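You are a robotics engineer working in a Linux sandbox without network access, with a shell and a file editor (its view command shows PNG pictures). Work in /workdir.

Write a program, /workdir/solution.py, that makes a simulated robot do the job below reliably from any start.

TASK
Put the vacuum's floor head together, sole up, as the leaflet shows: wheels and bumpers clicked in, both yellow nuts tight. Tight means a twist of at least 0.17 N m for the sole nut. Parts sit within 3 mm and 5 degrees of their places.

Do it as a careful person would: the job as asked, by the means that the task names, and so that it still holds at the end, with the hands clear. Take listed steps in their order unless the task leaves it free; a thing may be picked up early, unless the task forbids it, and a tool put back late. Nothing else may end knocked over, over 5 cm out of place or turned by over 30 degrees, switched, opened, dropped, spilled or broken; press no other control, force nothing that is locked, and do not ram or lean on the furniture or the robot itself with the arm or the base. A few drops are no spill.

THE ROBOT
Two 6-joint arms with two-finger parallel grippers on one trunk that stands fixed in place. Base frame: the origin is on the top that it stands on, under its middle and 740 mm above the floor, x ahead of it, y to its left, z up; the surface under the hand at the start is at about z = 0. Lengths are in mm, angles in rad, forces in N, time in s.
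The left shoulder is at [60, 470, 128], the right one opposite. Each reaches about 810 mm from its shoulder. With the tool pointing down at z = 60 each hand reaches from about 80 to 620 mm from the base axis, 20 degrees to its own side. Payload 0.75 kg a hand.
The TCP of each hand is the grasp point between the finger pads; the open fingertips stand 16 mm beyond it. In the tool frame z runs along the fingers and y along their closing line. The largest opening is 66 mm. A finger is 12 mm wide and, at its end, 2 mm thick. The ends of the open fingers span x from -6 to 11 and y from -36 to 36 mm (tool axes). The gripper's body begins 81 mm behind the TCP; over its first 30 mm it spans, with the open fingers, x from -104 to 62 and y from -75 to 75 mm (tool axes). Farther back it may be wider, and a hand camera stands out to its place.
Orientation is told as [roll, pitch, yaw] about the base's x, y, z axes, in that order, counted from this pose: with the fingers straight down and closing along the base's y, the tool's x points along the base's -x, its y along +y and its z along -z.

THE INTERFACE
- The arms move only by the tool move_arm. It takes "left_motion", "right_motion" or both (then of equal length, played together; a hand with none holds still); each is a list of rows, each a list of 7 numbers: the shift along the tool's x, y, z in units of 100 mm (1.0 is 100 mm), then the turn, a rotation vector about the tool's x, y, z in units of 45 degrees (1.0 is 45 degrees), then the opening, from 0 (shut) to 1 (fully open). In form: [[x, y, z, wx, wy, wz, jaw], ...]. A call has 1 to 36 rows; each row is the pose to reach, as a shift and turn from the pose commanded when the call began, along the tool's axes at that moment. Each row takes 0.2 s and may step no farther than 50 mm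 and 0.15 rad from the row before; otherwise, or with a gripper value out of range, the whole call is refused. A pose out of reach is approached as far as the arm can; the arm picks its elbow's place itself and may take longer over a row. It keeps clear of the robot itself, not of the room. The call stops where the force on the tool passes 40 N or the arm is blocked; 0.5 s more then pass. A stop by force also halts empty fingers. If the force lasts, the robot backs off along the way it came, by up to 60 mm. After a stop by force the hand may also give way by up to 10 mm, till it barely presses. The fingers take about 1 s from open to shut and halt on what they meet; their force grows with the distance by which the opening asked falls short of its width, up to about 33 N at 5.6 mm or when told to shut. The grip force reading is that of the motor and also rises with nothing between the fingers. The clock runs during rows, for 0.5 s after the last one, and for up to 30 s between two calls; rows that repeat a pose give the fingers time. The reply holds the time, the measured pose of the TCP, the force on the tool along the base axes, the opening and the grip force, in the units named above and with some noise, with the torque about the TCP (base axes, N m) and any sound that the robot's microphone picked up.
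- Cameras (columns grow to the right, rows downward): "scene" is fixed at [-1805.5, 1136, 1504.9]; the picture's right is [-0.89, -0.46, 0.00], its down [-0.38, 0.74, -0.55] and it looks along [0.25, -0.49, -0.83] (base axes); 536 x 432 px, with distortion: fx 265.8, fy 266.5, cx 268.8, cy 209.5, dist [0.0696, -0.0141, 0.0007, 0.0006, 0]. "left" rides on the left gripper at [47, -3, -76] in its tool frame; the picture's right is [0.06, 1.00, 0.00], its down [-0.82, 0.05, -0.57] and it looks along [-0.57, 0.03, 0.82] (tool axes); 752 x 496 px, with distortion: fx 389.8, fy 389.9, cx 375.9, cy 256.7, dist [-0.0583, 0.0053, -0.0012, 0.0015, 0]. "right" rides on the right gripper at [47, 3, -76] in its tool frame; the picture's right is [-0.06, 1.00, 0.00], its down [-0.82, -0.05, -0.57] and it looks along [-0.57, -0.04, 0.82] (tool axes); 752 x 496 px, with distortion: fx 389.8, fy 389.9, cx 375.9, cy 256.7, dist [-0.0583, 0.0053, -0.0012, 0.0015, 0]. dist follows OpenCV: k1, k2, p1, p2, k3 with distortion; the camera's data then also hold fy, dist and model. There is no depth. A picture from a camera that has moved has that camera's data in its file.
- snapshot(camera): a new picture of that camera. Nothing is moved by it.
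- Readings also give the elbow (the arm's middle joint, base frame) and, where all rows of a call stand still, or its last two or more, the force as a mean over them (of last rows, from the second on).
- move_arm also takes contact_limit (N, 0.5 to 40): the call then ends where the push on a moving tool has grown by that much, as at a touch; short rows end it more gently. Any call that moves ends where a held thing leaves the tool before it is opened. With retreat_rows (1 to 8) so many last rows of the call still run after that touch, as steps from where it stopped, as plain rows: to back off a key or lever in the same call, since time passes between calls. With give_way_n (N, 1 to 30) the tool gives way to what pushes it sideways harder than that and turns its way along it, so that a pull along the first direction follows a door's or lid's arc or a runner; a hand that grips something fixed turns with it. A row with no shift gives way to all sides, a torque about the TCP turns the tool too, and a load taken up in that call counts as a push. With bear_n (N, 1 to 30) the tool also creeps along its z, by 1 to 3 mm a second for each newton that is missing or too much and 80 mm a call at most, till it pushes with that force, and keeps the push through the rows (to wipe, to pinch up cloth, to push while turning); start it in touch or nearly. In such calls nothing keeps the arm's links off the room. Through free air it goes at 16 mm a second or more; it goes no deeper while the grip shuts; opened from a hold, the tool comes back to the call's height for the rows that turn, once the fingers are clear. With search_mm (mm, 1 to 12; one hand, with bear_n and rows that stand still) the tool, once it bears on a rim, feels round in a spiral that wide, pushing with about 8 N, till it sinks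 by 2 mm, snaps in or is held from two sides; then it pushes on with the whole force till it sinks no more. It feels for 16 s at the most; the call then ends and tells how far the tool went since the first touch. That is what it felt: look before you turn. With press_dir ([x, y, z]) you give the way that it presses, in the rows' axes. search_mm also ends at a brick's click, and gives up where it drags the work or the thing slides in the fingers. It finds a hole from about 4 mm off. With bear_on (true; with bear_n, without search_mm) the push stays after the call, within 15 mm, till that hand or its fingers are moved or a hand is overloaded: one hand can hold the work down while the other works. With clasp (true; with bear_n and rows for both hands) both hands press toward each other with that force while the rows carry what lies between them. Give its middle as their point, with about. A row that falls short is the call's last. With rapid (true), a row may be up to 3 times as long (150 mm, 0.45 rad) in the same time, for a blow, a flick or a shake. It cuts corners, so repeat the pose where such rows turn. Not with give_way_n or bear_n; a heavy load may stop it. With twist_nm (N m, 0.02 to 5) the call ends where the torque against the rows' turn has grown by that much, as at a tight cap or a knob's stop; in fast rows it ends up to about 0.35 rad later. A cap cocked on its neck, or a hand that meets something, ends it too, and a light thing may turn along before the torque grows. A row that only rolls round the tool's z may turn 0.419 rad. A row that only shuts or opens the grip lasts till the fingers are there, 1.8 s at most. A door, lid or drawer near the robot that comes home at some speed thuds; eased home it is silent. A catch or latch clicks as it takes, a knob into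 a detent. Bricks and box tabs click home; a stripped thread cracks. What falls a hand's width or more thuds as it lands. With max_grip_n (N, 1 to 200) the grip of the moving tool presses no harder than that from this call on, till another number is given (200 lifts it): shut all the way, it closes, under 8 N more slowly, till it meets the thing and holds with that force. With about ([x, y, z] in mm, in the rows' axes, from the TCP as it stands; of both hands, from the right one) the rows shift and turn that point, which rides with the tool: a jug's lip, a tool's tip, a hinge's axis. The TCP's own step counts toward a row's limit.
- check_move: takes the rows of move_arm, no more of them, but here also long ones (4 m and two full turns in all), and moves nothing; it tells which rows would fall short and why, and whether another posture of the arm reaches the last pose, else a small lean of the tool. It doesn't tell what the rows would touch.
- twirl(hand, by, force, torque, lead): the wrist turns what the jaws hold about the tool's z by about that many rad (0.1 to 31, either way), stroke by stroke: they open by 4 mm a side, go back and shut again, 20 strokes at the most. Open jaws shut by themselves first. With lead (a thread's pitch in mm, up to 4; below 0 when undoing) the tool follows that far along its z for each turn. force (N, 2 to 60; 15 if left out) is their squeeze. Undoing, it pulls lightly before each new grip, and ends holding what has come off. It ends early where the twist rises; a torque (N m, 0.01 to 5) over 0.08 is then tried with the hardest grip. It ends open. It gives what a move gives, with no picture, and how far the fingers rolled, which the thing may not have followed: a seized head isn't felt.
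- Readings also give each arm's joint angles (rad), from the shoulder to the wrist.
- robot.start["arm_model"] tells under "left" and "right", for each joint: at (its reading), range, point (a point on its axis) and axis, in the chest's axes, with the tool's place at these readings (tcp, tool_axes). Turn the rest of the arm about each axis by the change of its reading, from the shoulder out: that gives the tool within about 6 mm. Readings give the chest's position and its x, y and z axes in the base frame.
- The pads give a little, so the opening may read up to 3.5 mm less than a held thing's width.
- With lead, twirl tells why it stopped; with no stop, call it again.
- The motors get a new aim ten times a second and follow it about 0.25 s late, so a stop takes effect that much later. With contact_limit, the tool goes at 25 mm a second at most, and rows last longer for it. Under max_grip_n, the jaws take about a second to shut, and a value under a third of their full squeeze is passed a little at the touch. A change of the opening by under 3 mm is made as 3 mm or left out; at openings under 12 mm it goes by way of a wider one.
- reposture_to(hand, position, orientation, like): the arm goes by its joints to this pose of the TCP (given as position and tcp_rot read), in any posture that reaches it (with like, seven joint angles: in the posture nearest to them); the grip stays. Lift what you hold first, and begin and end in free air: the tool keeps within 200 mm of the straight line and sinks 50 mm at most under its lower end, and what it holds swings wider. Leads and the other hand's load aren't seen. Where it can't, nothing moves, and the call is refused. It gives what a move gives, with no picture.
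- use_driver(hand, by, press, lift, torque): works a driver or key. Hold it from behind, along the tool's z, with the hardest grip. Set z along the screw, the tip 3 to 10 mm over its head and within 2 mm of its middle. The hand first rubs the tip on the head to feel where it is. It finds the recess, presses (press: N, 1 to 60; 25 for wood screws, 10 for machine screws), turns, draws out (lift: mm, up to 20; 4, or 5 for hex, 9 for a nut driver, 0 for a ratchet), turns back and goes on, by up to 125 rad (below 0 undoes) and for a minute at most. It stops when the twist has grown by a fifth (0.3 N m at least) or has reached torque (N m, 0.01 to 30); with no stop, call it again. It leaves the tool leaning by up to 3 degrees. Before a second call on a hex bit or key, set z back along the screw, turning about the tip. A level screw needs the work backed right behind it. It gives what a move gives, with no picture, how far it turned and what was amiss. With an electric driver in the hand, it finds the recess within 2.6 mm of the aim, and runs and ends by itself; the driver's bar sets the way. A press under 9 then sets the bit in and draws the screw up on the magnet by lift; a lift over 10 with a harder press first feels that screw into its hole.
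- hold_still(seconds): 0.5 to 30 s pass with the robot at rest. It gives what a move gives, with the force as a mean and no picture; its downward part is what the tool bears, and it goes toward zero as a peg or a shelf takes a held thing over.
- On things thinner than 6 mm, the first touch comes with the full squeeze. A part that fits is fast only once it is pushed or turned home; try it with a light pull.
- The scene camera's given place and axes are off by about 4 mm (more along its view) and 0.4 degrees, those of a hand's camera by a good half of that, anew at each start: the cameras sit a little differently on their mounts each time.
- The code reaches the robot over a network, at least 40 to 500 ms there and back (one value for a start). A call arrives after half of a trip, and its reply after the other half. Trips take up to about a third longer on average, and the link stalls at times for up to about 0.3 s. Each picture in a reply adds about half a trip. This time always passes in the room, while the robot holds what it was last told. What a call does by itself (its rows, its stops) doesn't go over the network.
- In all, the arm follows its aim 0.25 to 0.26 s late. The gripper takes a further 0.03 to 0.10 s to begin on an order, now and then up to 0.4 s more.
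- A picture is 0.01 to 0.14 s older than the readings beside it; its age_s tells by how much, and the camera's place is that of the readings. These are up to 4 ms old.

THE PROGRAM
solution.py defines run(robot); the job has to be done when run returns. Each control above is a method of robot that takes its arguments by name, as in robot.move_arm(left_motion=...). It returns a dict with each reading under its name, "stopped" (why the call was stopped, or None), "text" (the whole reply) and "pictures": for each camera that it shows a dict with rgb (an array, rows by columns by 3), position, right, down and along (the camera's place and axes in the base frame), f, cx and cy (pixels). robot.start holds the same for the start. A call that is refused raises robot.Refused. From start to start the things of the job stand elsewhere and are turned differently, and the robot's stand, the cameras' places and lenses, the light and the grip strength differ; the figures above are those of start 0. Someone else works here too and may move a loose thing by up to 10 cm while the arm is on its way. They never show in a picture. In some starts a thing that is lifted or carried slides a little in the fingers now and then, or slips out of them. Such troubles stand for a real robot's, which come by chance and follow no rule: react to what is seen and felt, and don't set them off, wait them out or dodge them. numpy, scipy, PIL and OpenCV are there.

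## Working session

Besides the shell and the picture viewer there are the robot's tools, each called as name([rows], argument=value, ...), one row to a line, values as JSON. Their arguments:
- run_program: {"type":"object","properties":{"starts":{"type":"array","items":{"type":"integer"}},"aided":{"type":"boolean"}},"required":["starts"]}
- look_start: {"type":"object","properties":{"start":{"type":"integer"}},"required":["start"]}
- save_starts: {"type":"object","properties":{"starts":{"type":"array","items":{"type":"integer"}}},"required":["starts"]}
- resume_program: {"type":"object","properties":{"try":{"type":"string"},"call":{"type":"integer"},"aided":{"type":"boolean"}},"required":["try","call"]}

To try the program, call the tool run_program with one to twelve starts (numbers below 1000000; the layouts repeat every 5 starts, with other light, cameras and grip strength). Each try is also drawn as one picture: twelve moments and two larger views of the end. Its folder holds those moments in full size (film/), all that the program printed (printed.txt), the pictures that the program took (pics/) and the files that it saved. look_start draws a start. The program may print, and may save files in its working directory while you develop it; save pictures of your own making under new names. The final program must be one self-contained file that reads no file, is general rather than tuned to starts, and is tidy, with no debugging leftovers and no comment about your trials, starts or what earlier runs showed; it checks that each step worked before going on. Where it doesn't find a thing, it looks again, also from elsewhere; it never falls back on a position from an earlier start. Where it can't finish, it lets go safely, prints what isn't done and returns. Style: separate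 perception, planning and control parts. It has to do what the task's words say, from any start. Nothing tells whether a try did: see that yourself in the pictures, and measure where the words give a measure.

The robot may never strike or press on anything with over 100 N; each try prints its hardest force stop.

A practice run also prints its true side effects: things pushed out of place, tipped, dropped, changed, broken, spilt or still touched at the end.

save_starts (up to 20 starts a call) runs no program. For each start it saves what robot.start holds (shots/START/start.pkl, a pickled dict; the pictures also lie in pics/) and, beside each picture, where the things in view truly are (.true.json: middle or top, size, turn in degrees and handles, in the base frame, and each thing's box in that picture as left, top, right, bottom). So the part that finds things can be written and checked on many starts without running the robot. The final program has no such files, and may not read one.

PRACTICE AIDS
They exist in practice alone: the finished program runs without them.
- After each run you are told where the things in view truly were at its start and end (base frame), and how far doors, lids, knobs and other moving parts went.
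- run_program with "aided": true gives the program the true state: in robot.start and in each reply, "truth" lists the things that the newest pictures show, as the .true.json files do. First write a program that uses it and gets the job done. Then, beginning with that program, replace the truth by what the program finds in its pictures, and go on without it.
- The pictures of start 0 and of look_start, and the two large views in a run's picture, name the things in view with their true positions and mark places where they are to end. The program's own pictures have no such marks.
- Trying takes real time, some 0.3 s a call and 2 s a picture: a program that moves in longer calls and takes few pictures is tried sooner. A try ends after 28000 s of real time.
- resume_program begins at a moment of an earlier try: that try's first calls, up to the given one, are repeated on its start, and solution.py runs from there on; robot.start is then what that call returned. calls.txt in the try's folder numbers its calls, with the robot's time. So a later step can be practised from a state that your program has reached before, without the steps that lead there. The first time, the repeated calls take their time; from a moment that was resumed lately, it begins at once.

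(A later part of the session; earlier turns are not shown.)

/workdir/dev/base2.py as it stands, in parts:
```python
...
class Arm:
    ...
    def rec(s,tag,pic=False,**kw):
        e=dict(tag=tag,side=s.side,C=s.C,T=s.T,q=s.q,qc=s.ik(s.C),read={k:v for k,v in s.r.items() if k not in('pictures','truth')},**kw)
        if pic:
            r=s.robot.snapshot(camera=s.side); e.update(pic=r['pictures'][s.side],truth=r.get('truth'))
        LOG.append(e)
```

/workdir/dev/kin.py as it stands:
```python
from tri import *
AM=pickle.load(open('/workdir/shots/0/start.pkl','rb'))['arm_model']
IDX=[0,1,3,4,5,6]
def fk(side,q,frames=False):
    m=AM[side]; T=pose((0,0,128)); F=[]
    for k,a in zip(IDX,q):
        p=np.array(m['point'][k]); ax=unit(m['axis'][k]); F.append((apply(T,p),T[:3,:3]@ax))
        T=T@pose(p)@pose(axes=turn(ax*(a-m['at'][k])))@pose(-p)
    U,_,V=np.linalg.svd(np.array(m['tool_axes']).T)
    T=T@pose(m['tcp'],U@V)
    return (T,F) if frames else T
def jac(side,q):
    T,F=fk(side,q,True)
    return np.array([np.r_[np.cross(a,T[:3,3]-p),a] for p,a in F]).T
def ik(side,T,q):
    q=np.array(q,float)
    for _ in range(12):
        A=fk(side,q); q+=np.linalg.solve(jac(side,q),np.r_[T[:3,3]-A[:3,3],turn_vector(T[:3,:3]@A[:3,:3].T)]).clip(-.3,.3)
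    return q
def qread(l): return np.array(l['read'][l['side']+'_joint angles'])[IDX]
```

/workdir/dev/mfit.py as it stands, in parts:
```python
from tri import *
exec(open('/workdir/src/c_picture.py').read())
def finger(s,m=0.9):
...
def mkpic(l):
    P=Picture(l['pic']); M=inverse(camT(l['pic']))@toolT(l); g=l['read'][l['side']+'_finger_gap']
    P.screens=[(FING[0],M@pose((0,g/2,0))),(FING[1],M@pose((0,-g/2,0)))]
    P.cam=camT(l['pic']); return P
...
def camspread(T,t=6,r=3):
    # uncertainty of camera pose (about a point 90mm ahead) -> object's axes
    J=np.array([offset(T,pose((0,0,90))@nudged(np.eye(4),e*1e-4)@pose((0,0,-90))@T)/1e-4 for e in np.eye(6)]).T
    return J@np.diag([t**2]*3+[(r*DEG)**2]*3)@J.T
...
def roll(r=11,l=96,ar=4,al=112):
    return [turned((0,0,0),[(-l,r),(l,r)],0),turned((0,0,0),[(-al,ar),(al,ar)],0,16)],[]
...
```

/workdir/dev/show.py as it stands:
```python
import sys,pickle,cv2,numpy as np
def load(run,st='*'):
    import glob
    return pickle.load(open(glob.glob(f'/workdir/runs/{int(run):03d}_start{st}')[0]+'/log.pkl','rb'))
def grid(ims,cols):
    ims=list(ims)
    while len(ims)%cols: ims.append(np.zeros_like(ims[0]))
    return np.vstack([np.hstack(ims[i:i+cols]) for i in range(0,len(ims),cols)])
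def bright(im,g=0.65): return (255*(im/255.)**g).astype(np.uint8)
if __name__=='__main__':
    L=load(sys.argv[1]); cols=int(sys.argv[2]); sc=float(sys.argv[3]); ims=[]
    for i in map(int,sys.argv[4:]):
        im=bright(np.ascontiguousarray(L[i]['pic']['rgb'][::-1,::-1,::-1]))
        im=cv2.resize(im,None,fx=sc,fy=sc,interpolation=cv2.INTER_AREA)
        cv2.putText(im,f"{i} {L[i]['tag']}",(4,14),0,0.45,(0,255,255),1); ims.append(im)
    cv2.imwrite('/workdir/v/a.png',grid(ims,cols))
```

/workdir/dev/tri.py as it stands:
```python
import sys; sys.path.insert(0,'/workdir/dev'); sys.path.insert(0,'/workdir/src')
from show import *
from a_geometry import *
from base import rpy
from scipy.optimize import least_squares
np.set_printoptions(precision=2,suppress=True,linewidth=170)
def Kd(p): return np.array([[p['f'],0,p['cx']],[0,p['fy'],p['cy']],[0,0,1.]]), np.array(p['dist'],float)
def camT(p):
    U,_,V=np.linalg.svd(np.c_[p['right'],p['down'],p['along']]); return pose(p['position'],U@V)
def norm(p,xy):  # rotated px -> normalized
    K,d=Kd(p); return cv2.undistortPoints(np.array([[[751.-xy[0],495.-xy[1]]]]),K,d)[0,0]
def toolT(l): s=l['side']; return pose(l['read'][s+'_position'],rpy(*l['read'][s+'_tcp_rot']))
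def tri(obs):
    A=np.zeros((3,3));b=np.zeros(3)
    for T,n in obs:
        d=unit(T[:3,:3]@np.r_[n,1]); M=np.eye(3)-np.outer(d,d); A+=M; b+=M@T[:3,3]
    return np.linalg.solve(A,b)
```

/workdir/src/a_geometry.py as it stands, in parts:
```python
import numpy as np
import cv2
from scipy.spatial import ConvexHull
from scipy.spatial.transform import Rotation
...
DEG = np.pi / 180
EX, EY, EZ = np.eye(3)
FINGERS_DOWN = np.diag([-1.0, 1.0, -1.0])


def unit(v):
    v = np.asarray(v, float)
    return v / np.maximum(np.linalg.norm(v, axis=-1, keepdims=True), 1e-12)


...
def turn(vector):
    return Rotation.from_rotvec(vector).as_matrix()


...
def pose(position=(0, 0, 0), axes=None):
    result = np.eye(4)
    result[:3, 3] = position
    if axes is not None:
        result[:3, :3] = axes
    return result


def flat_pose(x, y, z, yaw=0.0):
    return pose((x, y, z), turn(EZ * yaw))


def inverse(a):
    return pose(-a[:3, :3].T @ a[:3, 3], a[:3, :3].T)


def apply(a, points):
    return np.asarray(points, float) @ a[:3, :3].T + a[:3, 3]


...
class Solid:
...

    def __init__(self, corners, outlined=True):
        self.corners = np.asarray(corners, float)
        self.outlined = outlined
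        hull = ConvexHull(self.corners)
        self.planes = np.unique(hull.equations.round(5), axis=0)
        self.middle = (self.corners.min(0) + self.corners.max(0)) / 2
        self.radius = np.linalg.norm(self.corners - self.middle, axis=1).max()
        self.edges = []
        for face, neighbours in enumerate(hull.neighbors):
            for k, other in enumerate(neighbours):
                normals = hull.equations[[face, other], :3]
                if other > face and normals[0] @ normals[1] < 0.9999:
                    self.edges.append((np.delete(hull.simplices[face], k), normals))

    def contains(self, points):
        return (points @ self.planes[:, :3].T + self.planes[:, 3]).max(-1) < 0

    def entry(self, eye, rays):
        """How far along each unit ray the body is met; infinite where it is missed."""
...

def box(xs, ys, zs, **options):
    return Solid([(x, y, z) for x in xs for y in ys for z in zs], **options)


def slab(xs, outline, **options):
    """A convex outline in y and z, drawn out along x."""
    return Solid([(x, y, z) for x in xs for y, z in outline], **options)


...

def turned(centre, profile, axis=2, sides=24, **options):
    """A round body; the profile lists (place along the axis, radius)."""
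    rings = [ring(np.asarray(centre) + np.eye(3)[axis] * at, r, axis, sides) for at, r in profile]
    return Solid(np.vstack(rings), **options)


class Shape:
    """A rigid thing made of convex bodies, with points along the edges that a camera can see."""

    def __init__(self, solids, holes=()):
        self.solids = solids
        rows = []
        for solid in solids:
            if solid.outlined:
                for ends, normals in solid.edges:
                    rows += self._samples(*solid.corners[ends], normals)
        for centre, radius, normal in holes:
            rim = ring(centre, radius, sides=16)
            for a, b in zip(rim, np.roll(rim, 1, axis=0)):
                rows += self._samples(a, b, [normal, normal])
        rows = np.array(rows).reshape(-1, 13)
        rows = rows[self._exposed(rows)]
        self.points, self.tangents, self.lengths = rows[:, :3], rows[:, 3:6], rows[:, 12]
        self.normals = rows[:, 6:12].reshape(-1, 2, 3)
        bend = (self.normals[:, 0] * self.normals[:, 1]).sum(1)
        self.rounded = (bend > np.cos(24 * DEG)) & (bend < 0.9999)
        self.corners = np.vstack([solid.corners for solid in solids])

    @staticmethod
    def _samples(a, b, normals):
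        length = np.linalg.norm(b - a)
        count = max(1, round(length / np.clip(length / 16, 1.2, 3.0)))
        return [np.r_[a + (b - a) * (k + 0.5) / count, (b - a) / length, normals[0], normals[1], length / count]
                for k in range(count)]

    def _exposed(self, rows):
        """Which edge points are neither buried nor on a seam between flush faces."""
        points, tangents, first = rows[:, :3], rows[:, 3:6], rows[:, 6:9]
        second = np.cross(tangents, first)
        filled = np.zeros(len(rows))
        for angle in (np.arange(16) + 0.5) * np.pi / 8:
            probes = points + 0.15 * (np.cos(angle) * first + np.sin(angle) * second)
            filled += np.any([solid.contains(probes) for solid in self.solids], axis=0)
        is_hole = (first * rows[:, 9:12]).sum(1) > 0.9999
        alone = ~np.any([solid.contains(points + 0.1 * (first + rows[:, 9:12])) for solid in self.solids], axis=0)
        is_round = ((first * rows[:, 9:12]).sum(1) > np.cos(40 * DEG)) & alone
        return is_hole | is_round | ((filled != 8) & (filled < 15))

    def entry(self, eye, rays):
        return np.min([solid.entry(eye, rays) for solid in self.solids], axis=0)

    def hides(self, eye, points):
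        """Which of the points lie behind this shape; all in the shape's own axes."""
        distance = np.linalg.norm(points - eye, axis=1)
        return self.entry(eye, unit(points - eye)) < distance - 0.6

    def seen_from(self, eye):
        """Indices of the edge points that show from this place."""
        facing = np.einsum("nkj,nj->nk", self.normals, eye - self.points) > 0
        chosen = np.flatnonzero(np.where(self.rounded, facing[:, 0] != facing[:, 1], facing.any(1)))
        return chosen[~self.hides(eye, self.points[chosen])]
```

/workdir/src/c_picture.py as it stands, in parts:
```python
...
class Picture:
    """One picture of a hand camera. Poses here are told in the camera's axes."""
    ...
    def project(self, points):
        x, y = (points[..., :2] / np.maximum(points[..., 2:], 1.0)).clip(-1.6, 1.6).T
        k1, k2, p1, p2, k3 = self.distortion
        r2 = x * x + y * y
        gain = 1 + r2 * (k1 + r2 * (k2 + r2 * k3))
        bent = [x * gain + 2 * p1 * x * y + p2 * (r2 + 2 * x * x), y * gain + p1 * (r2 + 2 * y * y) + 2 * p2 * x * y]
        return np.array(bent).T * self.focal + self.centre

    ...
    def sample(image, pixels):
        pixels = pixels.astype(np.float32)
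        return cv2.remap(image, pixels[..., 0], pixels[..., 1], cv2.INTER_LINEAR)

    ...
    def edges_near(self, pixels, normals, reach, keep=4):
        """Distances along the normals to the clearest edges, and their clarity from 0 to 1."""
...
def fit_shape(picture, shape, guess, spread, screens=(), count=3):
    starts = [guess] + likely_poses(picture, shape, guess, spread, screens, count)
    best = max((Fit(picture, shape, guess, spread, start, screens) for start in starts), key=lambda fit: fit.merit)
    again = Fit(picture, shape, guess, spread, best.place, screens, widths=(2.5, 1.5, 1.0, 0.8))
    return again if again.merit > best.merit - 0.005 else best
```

```bash
cd /workdir; python3 - <<'EOF'
import sys; sys.path.insert(0,'/workdir/dev')
from kin import *
for run in (8,):
  L=load(run)
  for t in 'abc':
    e=np.array([np.r_[l['T'][:3,3]-l['C'][:3,3],(l['q']-l['qc'])/DEG] for l in L if l['tag']==t]); print(t,e.mean(0),e.std(0))
  for l in L[24:]:
    print(l['tag'],l['T'][:3,3],l['T'][:3,3]-l['C'][:3,3],(l['q']-l['qc'])/DEG,l['read']['left_wrist_force'])
EOF
```

```text
a [-0.65  2.62 -4.47  0.15  0.58  0.15 -0.25  0.41  0.12] [0.3  0.35 0.37 0.06 0.12 0.11 0.08 0.12 0.11]
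b [-0.86  2.58 -4.84  0.2   0.68  0.09 -0.29  0.49  0.29] [0.29 0.55 1.21 0.06 0.15 0.1  0.05 0.1  0.12]
c [-0.24  2.42 -4.69  0.13  0.6   0.17 -0.33  0.3   0.06] [0.56 0.66 0.68 0.09 0.08 0.1  0.09 0.05 0.14]
amp1 [126.  101.8  81.2] [-1.28  1.8  -3.73] [ 0.19  0.55  0.03 -0.11  0.4   0.45] [-0.8, 0.3, -1.3]
amp1 [127.4 101.9  81.3] [ 0.12  1.9  -3.63] [ 0.13  0.53  0.03 -0.42  0.36  0.24] [-0.3, -0.3, -2.4]
amp1.5 [125.6 102.   81.2] [-1.68  2.   -3.73] [ 0.26  0.57  0.   -0.13  0.52  0.35] [0.7, -1.6, -0.9]
amp1.5 [127.2 102.9  80.3] [-0.08  2.9  -4.63] [ 0.18  0.5   0.29 -0.51  0.23  0.04] [0.3, 1.9, -2.4]
amp2 [125.7 102.3  81.2] [-1.58  2.3  -3.73] [ 0.31  0.57 -0.01 -0.28  0.61  0.64] [1.2, -4.9, -0.1]
amp2 [127.6 103.8  80.5] [ 0.32  3.8  -4.43] [ 0.12  0.31  0.51 -0.56  0.13  0.  ] [-1.3, 5.6, -4.7]
amp2.5 [125.8 101.3  79.4] [-1.48  1.3  -5.53] [ 0.34  1.03 -0.26 -0.32  0.63  0.64] [1.7, -12.1, 1.8]
amp2.5 [128.1 103.7  81.5] [ 0.82  3.7  -3.43] [ 0.12  0.34  0.25 -0.72  0.51  0.3 ] [-1.6, 9.5, -3.9]
amp3 [124.5 101.   77.6] [-2.78  1.   -7.33] [ 0.42  1.18 -0.09 -0.06  0.3   0.48] [1.9, -13.0, 0.0]
amp3 [126.4 101.8  81.1] [-0.88  1.8  -3.83] [ 0.27  0.47  0.16 -0.4   0.18  0.2 ] [0.6, -1.9, -0.8]
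above [300.2 129.3  34.9] [ 0.2 -0.7  4.9] [ 0.02 -0.28 -0.64  0.03  1.08  0.11] [1.4, -2.9, 5.4]
touch [299.9 130.   17.3] [-0.1  0.   7.3] [-0.   -0.7  -0.52  0.03  1.37  0.08] [4.5, -5.0, 0.6]
press0 [298.7 131.4  17.3] [-1.2  1.4  0. ] [-0.01 -0.07  0.12  0.08  0.35 -0.05] [1.3, -4.1, -0.2]
press5 [299.3 132.1  17.4] [ 1.06 -0.26  4.7 ] [ 0.01 -0.56 -0.15 -0.26  0.36 -0.08] [5.6, -7.0, 5.1]
press10 [299.3 132.1  17.3] [ 2.76 -2.66  9.16] [ 0.03 -1.02 -0.43 -0.32  0.3  -0.02] [5.6, -5.6, 7.1]
press15 [299.3 132.1  17.3] [ 4.49 -5.11 13.67] [ 0.07 -1.5  -0.68 -0.43  0.22  0.14] [8.8, -11.9, 13.9]
press20 [299.3 132.1  17.2] [ 6.24 -7.6  18.02] [ 0.07 -1.94 -0.99 -0.43  0.21  0.14] [7.0, -10.5, 17.2]
press25 [299.3 132.1  17.2] [  8.03 -10.13  22.42] [ 0.07 -2.39 -1.31 -0.43  0.21  0.14] [5.1, -7.7, 20.1]
press15 [299.3 132.1  17.3] [ 4.49 -5.11 13.67] [ 0.06 -1.53 -0.64 -0.39  0.16  0.16] [2.6, -2.1, 12.4]
press5 [299.3 132.1  17.4] [ 1.06 -0.26  4.7 ] [ 0.01 -0.6  -0.08 -0.28  0.25  0.05] [3.6, -3.1, 2.9]
press0 [298.6 132.7  17.3] [-1.3  2.7  0. ] [ 0.02 -0.15  0.25 -0.23  0.46  0.09] [-1.5, 0.6, -1.5]
after [297.7 133.2  34.1] [-2.2  3.2 -3.2] [ 0.13  0.41  0.07 -0.32  0.81 -0.11] [-3.9, 6.6, -5.2]
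near [299.9 129.8  29.5] [ 0.  -0.2  8.2] [ 0.17 -0.77 -0.59 -0.38  1.41 -0.03] [1.7, -2.0, 5.3]
bear [300.  129.7  16.9] [ 0.1 -0.3 -4.4] [ 0.14  0.33  0.47 -0.32 -1.12 -0.09] [-2.7, 5.1, 24.2]
still [300.  129.7  16.9] [ 0.1 -0.3 -4.4] [ 0.14  0.33  0.47 -0.32 -1.12 -0.09] [-4.2, 5.0, 22.5]
after [297.8 131.3  38. ] [ -2.1   1.3 -23.3] [ 0.19  2.27  1.48 -0.14 -2.78  0.04] [2.5, -4.0, -1.6]
```

```bash
cd /workdir
cat > /tmp/t5.py <<'EOF'
import sys,time; sys.path.insert(0,'/workdir/dev')
from mfit import *
L=load(5)
groups=[[L[i] for i in (38,39,40,41,22,26)],[L[i] for i in (1,9,10,17)]]
for k in range(1,10):
    d=pickle.load(open(f'/workdir/shots/{k}/start.pkl','rb'))
    for s in('left','right'): groups.append([dict(side=s,pic=d['pictures'][s],read=d)])
Ps=[[Picture(l['pic']) for l in g] for g in groups]
M0=[inverse(toolT(g[-1]))@camT(g[-1]['pic']) for g in groups]
def pts(p,gap):
    A=np.array([p[0],p[2],p[3]]);B=np.array([p[1],p[8],p[9]]);C=np.array([p[4],p[5],-25]);Dd=np.array([p[6],p[7],-25])
    P=[];T=[]
    for s in(1,-1):
        for a,b,n in((A,B,8),(B,C,24),(A,Dd,24)):
            for t in np.linspace(.12,.88,n):
                P.append((a+(b-a)*t+[0,gap/2,0])*[1,s,1]);T.append(unit(b-a)*[1,s,1])
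    return np.array(P),np.array(T)
x=np.r_[10.7,0.7,0.1,15,-6,1,17.8,5.4,0.1,15,np.zeros(3*len(groups))]; x0=x.copy()
x[13:16]=[-2.9,-2.9,-.6]
def proj(x,gi,P,l):
    p,t=pts(x,l['read'][l['side']+'_finger_gap']); T=inverse(pose(x[10+3*gi:13+3*gi])@M0[gi])
    u=P.project(apply(T,p)); return u,unit(P.project(apply(T,p+t))-u)[:,::-1]*(1,-1)
for it,reach in enumerate((24,24,16,10,6,3,2)):
    dat=[]
    for gi,g in enumerate(groups):
        for P,l in zip(Ps[gi],g):
            u,n=proj(x,gi,P,l); w,c=P.edges_near(u,n,reach,1); dat.append((gi,P,l,u+n*w,n,c[:,0]))
    def res(x):
        r=[((proj(x,gi,P,l)[0]-u)*n).sum(1)*c for gi,P,l,u,n,c in dat]
        return np.r_[np.concatenate(r),(x-x0)[:10]/30,x[10:]/10]
    s=least_squares(res,x,loss='cauchy',f_scale=max(.4,reach/8),max_nfev=15); x=s.x
print(x[:10]); print(np.median(abs(s.fun)))
for gi in range(len(groups)): print(groups[gi][0]['side'],x[10+3*gi:13+3*gi],M0[gi][:3,3]+x[10+3*gi:13+3*gi])
EOF
time python3 /tmp/t5.py
```

```text
[  8.57  -1.59   0.22  17.66 -16.74   4.14  16.09  22.21  -0.04  17.08]
0.11943769950624081
left [-0.46 -1.25  0.72] [ 45.95  -4.63 -73.99]
right [-3.02 -3.84  0.37] [ 44.32  -0.75 -75.  ]
left [-1.24  1.78  1.93] [ 46.54  -2.35 -73.67]
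right [-0.8  -1.38  0.55] [ 46.61   1.56 -74.57]
left [ 3.8   2.63 -3.47] [ 51.03  -1.64 -78.77]
right [ 2.05  1.21 -1.31] [ 49.16   4.19 -76.32]
left [-0.89  1.15  1.82] [ 46.14  -3.12 -73.59]
right [-1.68  0.9  -0.52] [ 45.65   3.4  -75.53]
left [-0.25 -0.37 -0.99] [ 47.78  -2.35 -76.17]
right [ 1.08 -2.18  0.61] [ 47.99   1.16 -74.71]
left [ 4.06  0.3  -2.25] [ 49.71  -2.39 -77.71]
right [-1.79  1.34  3.08] [ 45.26   4.03 -72.19]
left [ 1.42 -0.5   2.35] [ 47.48  -2.25 -73.3 ]
right [-0.71 -1.15 -1.44] [ 45.81   1.2  -76.66]
left [ 4.39 -0.43 -2.51] [ 51.77  -2.35 -77.9 ]
right [-0.79  0.5   0.39] [ 45.67   3.59 -74.54]
left [-0.71 -1.32 -3.47] [ 47.15  -2.9  -78.9 ]
right [-0.46  1.68  1.19] [ 46.17   4.93 -73.74]
left [0.35 0.11 2.27] [ 47.49  -1.12 -73.01]
right [ 3.44 -0.54 -6.38] [ 49.86   2.3  -81.31]
real	2m29.972s
user	2m35.417s
sys	0m0.687s
```

```bash
cd /workdir; cp src/a_geometry.py dev/a_geometry.py; cp src/c_picture.py dev/c_picture_old.py; sed -i "s#/workdir/src/c_picture.py#/workdir/dev/c_picture_old.py#" dev/mfit.py; sed -i "s#; sys.path.insert(0,'/workdir/src')##" dev/tri.py
python3 - <<'EOF'
s=open('src/a_geometry.py').read()
s=s.replace('''    return Rotation.from_rotvec(vector).as_matrix()''','''    return cv2.Rodrigues(np.array(vector, float))[0]''')
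s=s.replace('''    def __init__(self, corners, outlined=True):
        self.corners = np.asarray(corners, float)
        self.outlined = outlined
''','''    def __init__(self, corners, colour=PLAIN, outlined=True):
        self.corners = np.asarray(corners, float)
        self.colour, self.outlined = colour, outlined
''')
s=s.replace('''FINGERS_DOWN = np.diag([-1.0, 1.0, -1.0])
''','''FINGERS_DOWN = np.diag([-1.0, 1.0, -1.0])
PURPLE, TEAL, YELLOW, RED, PALE, DARK, PLAIN = range(7)
''')
s=s.replace("def box(xs, ys, zs, **options):","def box(xs, ys, zs, colour=PLAIN, outlined=True):").replace("for z in zs], **options)","for z in zs], colour, outlined)")
s=s.replace("def slab(xs, outline, **options):","def slab(xs, outline, colour):").replace("for y, z in outline], **options)","for y, z in outline], colour)")
s=s.replace("def turned(centre, profile, axis=2, sides=24, **options):","def turned(centre, profile, colour, axis=2, sides=24):").replace("np.vstack(rings), **options)","np.vstack(rings), colour)")
a=s.index('class Shape:')
s=s[:a]+'''class Shape:
    """A rigid thing made of convex bodies, with points along the edges that a camera can see.

    Marks are further lines on it, each as (points, the way that it faces, colour)."""

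    def __init__(self, solids, marks=()):
        self.solids = solids
        self.corners = np.vstack([solid.corners for solid in solids])
        rows = np.array([row for solid in solids if solid.outlined for ends, normals in solid.edges
                         for row in self._samples(*solid.corners[ends], normals, solid.colour)]).reshape(-1, 14)
        rows = list(rows[self._exposed(rows)])
        for line, normal, colour in marks:
            for a, b in zip(line[:-1], line[1:]):
                rows += self._samples(np.array(a, float), np.array(b, float), [unit(normal)] * 2, colour)
        rows = np.array(rows).reshape(-1, 14)
        self.points, self.tangents, self.lengths = rows[:, :3], rows[:, 3:6], rows[:, 12]
        self.normals, self.colours = rows[:, 6:12].reshape(-1, 2, 3), rows[:, 13].astype(int)
        bend = (self.normals[:, 0] * self.normals[:, 1]).sum(1)
        self.rounded = (bend > np.cos(24 * DEG)) & (bend < 0.9999)

    @staticmethod
    def _samples(a, b, normals, colour):
        length = np.linalg.norm(b - a)
        count = max(1, round(length / np.clip(length / 16, 1.4, 3.0)))
        return [np.r_[a + (b - a) * (k + 0.5) / count, (b - a) / length, normals[0], normals[1], length / count, colour]
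                for k in range(count)]

    def _contains(self, points):
        return np.any([solid.contains(points) for solid in self.solids], axis=0)

    def _exposed(self, rows):
        """Which edge points are neither buried nor on a seam between flush faces."""
        points, tangents, first, second = rows[:, :3], rows[:, 3:6], rows[:, 6:9], rows[:, 9:12]
        aside = np.cross(tangents, first)
        filled = sum(self._contains(points + 0.15 * (np.cos(angle) * first + np.sin(angle) * aside)).astype(int)
                     for angle in (np.arange(16) + 0.5) * np.pi / 8)
        blunt = ((first * second).sum(1) > np.cos(40 * DEG)) & ~self._contains(points + 0.1 * (first + second))
        return blunt | ((filled != 8) & (filled < 15))

    def hit(self, eye, rays):
        """The distance and the colour that each ray meets; all in the shape's own axes."""
        entries = np.array([solid.entry(eye, rays) for solid in self.solids])
        return entries.min(0), np.array([solid.colour for solid in self.solids])[entries.argmin(0)]

    def hides(self, eye, points):
        return self.hit(eye, unit(points - eye))[0] < np.linalg.norm(points - eye, axis=1) - 0.6

    def seen_from(self, eye):
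        """Indices of the edge points that show from this place."""
        facing = np.einsum("nkj,nj->nk", self.normals, eye - self.points) > 0
        chosen = np.flatnonzero(np.where(self.rounded, facing[:, 0] != facing[:, 1], facing.any(1)))
        return chosen[~self.hides(eye, self.points[chosen])]


'''
s=s.replace("import numpy as np\nimport cv2\n","from dataclasses import dataclass\nfrom functools import cached_property\nfrom itertools import product\n\nimport cv2\nimport numpy as np\n")
open('src/a_geometry.py','w').write(s)
EOF
cat > /tmp/t6.py <<'EOF'
import sys,time; sys.path.insert(0,'/workdir/dev')
from mfit import *
L=load(5); L4=load(4)
sh=Shape(*roll(r=11.4,l=94.7)); out=[]
for l in (L[28],L4[11],L[27]):
    P=mkpic(l); g=inverse(P.cam)@flat_pose(141,234,26,3*DEG); f=fit_shape(P,sh,g,camspread(g,8,3.5),count=8)
    X,A=np.meshgrid(np.arange(-112,112,1/6.5),np.radians(np.arange(-130,130,1)))
    pts=np.stack([X,15.5*np.sin(A),15.5*np.cos(A)],-1)
    im=bright(P.sample(P.rgb,P.project(apply(f.place,pts)))[...,::-1].astype(np.uint8)).copy()
    for x in range(-100,101,10): cv2.putText(im,'|%d'%x,(int((x+112)*6.5)-2,12),0,.4,(0,255,255),1)
    for a in range(-120,121,30): cv2.putText(im,'-- %d'%a,(0,a+134),0,.4,(0,255,255),1)
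    out.append(im)
cv2.imwrite('/workdir/v/a.png',np.vstack(out))
EOF
python3 /tmp/t6.py
```

```text
(no output)
```

View /workdir/v/a.png

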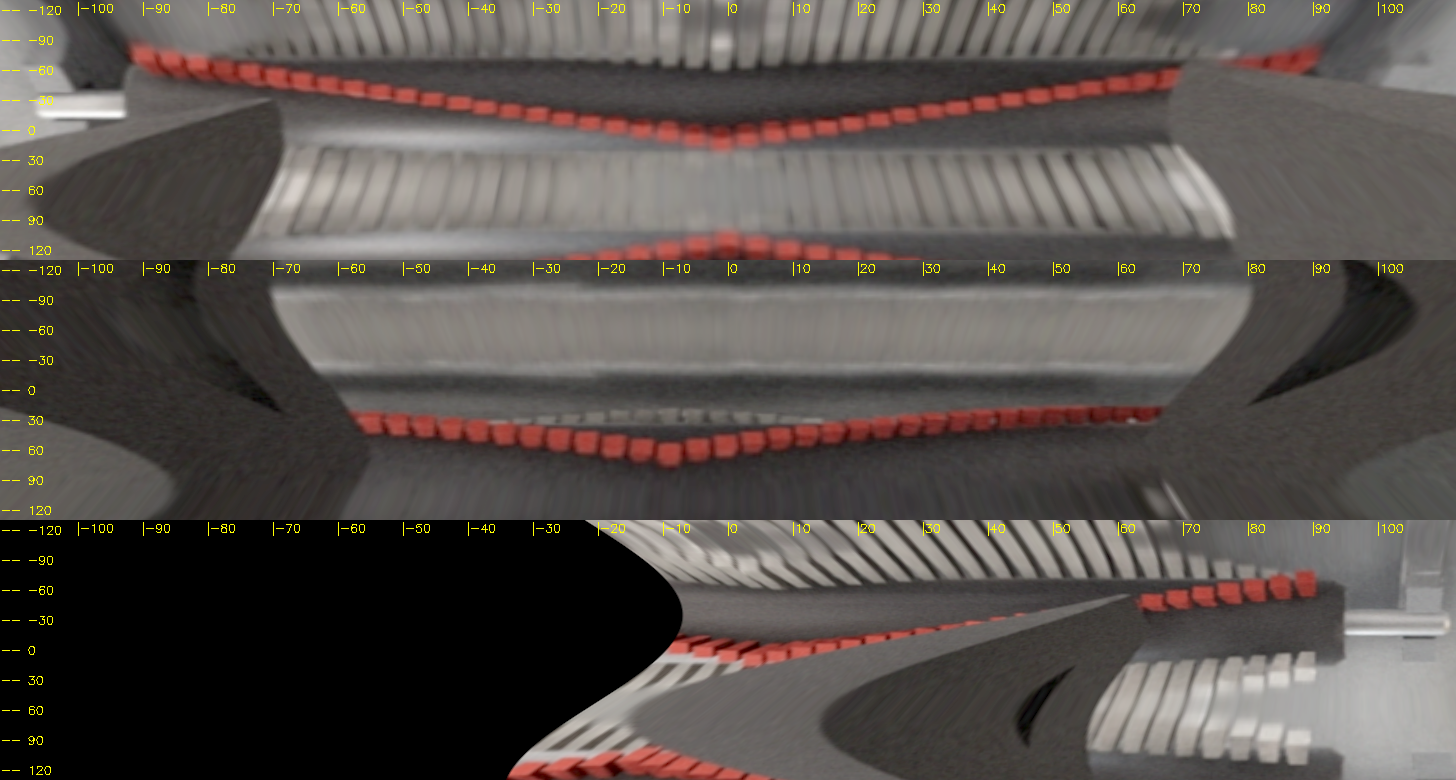

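```bash
cd /workdir && ls -la . src dev runs && cat src/a_geometry.py
```

```text
.:
total 52
drwxr-xr-x  9 agent agent  4096 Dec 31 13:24 .
drwxr-xr-x 22 root  root   4096 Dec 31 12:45 ..
drwxr-xr-x  2 agent agent  4096 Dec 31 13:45 dev
drwxr-xr-x  2 agent agent  4096 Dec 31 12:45 pics
drwxr-xr-x 10 agent agent  4096 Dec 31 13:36 runs
drwxr-xr-x 12 agent agent  4096 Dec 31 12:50 shots
-rw-r--r--  1 agent agent 10594 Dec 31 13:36 solution.py
drwxr-xr-x  2 agent agent  4096 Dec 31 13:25 src
drwxr-xr-x  3 agent agent  4096 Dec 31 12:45 start0
drwxr-xr-x  2 agent agent  4096 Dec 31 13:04 v

dev:
total 76
drwxr-xr-x 2 agent agent  4096 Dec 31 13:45 .
drwxr-xr-x 9 agent agent  4096 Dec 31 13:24 ..
-rw-r--r-- 1 agent agent  6956 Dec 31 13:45 a_geometry.py
-rw-r--r-- 1 agent agent  1926 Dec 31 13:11 base.py
-rw-r--r-- 1 agent agent  1959 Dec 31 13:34 base2.py
-rw-r--r-- 1 agent agent 10098 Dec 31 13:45 c_picture_old.py
-rw-r--r-- 1 agent agent  1351 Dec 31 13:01 e1.py
-rw-r--r-- 1 agent agent  3212 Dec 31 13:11 e2.py
-rw-r--r-- 1 agent agent   859 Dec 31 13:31 e3.py
-rw-r--r-- 1 agent agent  1679 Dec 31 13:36 e4.py
-rw-r--r-- 1 agent agent   856 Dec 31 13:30 kin.py
-rw-r--r-- 1 agent agent  6409 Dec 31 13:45 mfit.py
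-rw-r--r-- 1 agent agent   730 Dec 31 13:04 mont.py
-rw-r--r-- 1 agent agent   845 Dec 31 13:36 show.py
-rw-r--r-- 1 agent agent   841 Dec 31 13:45 tri.py

runs:
total 40
drwxr-xr-x 10 agent agent 4096 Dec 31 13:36 .
drwxr-xr-x  9 agent agent 4096 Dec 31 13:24 ..
drwxr-xr-x  3 agent agent 4096 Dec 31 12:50 002_start1
drwxr-xr-x  4 agent agent 4096 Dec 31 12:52 003_start0
drwxr-xr-x  4 agent agent 4096 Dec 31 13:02 004_start0
drwxr-xr-x  4 agent agent 4096 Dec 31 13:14 005_start0
drwxr-xr-x  4 agent agent 4096 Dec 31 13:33 006_start0
drwxr-xr-x  4 agent agent 4096 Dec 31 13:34 007_start0
drwxr-xr-x  4 agent agent 4096 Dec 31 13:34 007_start6
drwxr-xr-x  4 agent agent 4096 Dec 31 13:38 008_start0

src:
total 28
drwxr-xr-x 2 agent agent  4096 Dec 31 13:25 .
drwxr-xr-x 9 agent agent  4096 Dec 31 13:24 ..
-rw-r--r-- 1 agent agent  7279 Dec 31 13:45 a_geometry.py
-rw-r--r-- 1 agent agent 10098 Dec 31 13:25 c_picture.py
from dataclasses import dataclass
from functools import cached_property
from itertools import product

import cv2
import numpy as np
from scipy.spatial import ConvexHull
from scipy.spatial.transform import Rotation


# ======================================================================================
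# Geometry: poses are 4 x 4 matrices, lengths are in mm
# ======================================================================================

DEG = np.pi / 180
EX, EY, EZ = np.eye(3)
FINGERS_DOWN = np.diag([-1.0, 1.0, -1.0])
PURPLE, TEAL, YELLOW, RED, PALE, DARK, PLAIN = range(7)


def unit(v):
    v = np.asarray(v, float)
    return v / np.maximum(np.linalg.norm(v, axis=-1, keepdims=True), 1e-12)


def wrap(angle, period=2 * np.pi):
    return (angle + period / 2) % period - period / 2


def turn(vector):
    return cv2.Rodrigues(np.array(vector, float))[0]


def turn_vector(matrix):
    return Rotation.from_matrix(matrix[:3, :3]).as_rotvec()


def pose(position=(0, 0, 0), axes=None):
    result = np.eye(4)
    result[:3, 3] = position
    if axes is not None:
        result[:3, :3] = axes
    return result


def flat_pose(x, y, z, yaw=0.0):
    return pose((x, y, z), turn(EZ * yaw))


def inverse(a):
    return pose(-a[:3, :3].T @ a[:3, 3], a[:3, :3].T)


def apply(a, points):
    return np.asarray(points, float) @ a[:3, :3].T + a[:3, 3]


def heading(a):
    return np.arctan2(a[1, 0], a[0, 0])


def nudged(a, step):
    """The pose a, shifted by step[:3] and turned by step[3:] in its own axes."""
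    return a @ pose(step[:3], turn(step[3:]))


def offset(a, b):
    """The step that nudges a to b."""
    between = inverse(a) @ b
    return np.r_[between[:3, 3], turn_vector(between)]


def angle_between(u, v):
    return np.arccos(np.clip(unit(u) @ unit(v), -1, 1))


class Solid:
    """A convex body, given by its corners."""

    def __init__(self, corners, colour=PLAIN, outlined=True):
        self.corners = np.asarray(corners, float)
        self.colour, self.outlined = colour, outlined
        hull = ConvexHull(self.corners)
        self.planes = np.unique(hull.equations.round(5), axis=0)
        self.middle = (self.corners.min(0) + self.corners.max(0)) / 2
        self.radius = np.linalg.norm(self.corners - self.middle, axis=1).max()
        self.edges = []
        for face, neighbours in enumerate(hull.neighbors):
            for k, other in enumerate(neighbours):
                normals = hull.equations[[face, other], :3]
                if other > face and normals[0] @ normals[1] < 0.9999:
                    self.edges.append((np.delete(hull.simplices[face], k), normals))

    def contains(self, points):
        return (points @ self.planes[:, :3].T + self.planes[:, 3]).max(-1) < 0

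    def entry(self, eye, rays):
        """How far along each unit ray the body is met; infinite where it is missed."""
        result = np.full(len(rays), np.inf)
        to_middle = self.middle - eye
        close = np.flatnonzero(to_middle @ to_middle - (rays @ to_middle) ** 2 < self.radius ** 2)
        if len(close):
            rate = rays[close] @ self.planes[:, :3].T
            rate[np.abs(rate) < 1e-9] = 1e-9
            reach = -(self.planes[:, :3] @ eye + self.planes[:, 3]) / rate
            enter = np.where(rate < 0, reach, 0).max(1)
            leave = np.where(rate > 0, reach, np.inf).min(1)
            result[close] = np.where(leave - enter > 0.05, enter, np.inf)
        return result


def box(xs, ys, zs, colour=PLAIN, outlined=True):
    return Solid([(x, y, z) for x in xs for y in ys for z in zs], colour, outlined)


def slab(xs, outline, colour):
    """A convex outline in y and z, drawn out along x."""
    return Solid([(x, y, z) for x in xs for y, z in outline], colour)


def ring(centre, radius, axis=2, sides=24):
    angles = np.arange(sides) * 2 * np.pi / sides
    u, v = np.eye(3)[(axis + 1) % 3], np.eye(3)[(axis + 2) % 3]
    return np.asarray(centre, float) + radius * (np.outer(np.cos(angles), u) + np.outer(np.sin(angles), v))


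def turned(centre, profile, colour, axis=2, sides=24):
    """A round body; the profile lists (place along the axis, radius)."""
    rings = [ring(np.asarray(centre) + np.eye(3)[axis] * at, r, axis, sides) for at, r in profile]
    return Solid(np.vstack(rings), colour)


class Shape:
    """A rigid thing made of convex bodies, with points along the edges that a camera can see.

    Marks are further lines on it, each as (points, the way that it faces, colour)."""

    def __init__(self, solids, marks=()):
        self.solids = solids
        self.corners = np.vstack([solid.corners for solid in solids])
        rows = np.array([row for solid in solids if solid.outlined for ends, normals in solid.edges
                         for row in self._samples(*solid.corners[ends], normals, solid.colour)]).reshape(-1, 14)
        rows = list(rows[self._exposed(rows)])
        for line, normal, colour in marks:
            for a, b in zip(line[:-1], line[1:]):
                rows += self._samples(np.array(a, float), np.array(b, float), [unit(normal)] * 2, colour)
        rows = np.array(rows).reshape(-1, 14)
        self.points, self.tangents, self.lengths = rows[:, :3], rows[:, 3:6], rows[:, 12]
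        self.normals, self.colours = rows[:, 6:12].reshape(-1, 2, 3), rows[:, 13].astype(int)
        bend = (self.normals[:, 0] * self.normals[:, 1]).sum(1)
        self.rounded = (bend > np.cos(24 * DEG)) & (bend < 0.9999)

    @staticmethod
    def _samples(a, b, normals, colour):
        length = np.linalg.norm(b - a)
        count = max(1, round(length / np.clip(length / 16, 1.4, 3.0)))
        return [np.r_[a + (b - a) * (k + 0.5) / count, (b - a) / length, normals[0], normals[1], length / count, colour]
                for k in range(count)]

    def _contains(self, points):
        return np.any([solid.contains(points) for solid in self.solids], axis=0)

    def _exposed(self, rows):
        """Which edge points are neither buried nor on a seam between flush faces."""
        points, tangents, first, second = rows[:, :3], rows[:, 3:6], rows[:, 6:9], rows[:, 9:12]
        aside = np.cross(tangents, first)
        filled = sum(self._contains(points + 0.15 * (np.cos(angle) * first + np.sin(angle) * aside)).astype(int)
                     for angle in (np.arange(16) + 0.5) * np.pi / 8)
        blunt = ((first * second).sum(1) > np.cos(40 * DEG)) & ~self._contains(points + 0.1 * (first + second))
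        return blunt | ((filled != 8) & (filled < 15))

    def hit(self, eye, rays):
        """The distance and the colour that each ray meets; all in the shape's own axes."""
        entries = np.array([solid.entry(eye, rays) for solid in self.solids])
        return entries.min(0), np.array([solid.colour for solid in self.solids])[entries.argmin(0)]

    def hides(self, eye, points):
        return self.hit(eye, unit(points - eye))[0] < np.linalg.norm(points - eye, axis=1) - 0.6

    def seen_from(self, eye):
        """Indices of the edge points that show from this place."""
        facing = np.einsum("nkj,nj->nk", self.normals, eye - self.points) > 0
        chosen = np.flatnonzero(np.where(self.rounded, facing[:, 0] != facing[:, 1], facing.any(1)))
        return chosen[~self.hides(eye, self.points[chosen])]
```

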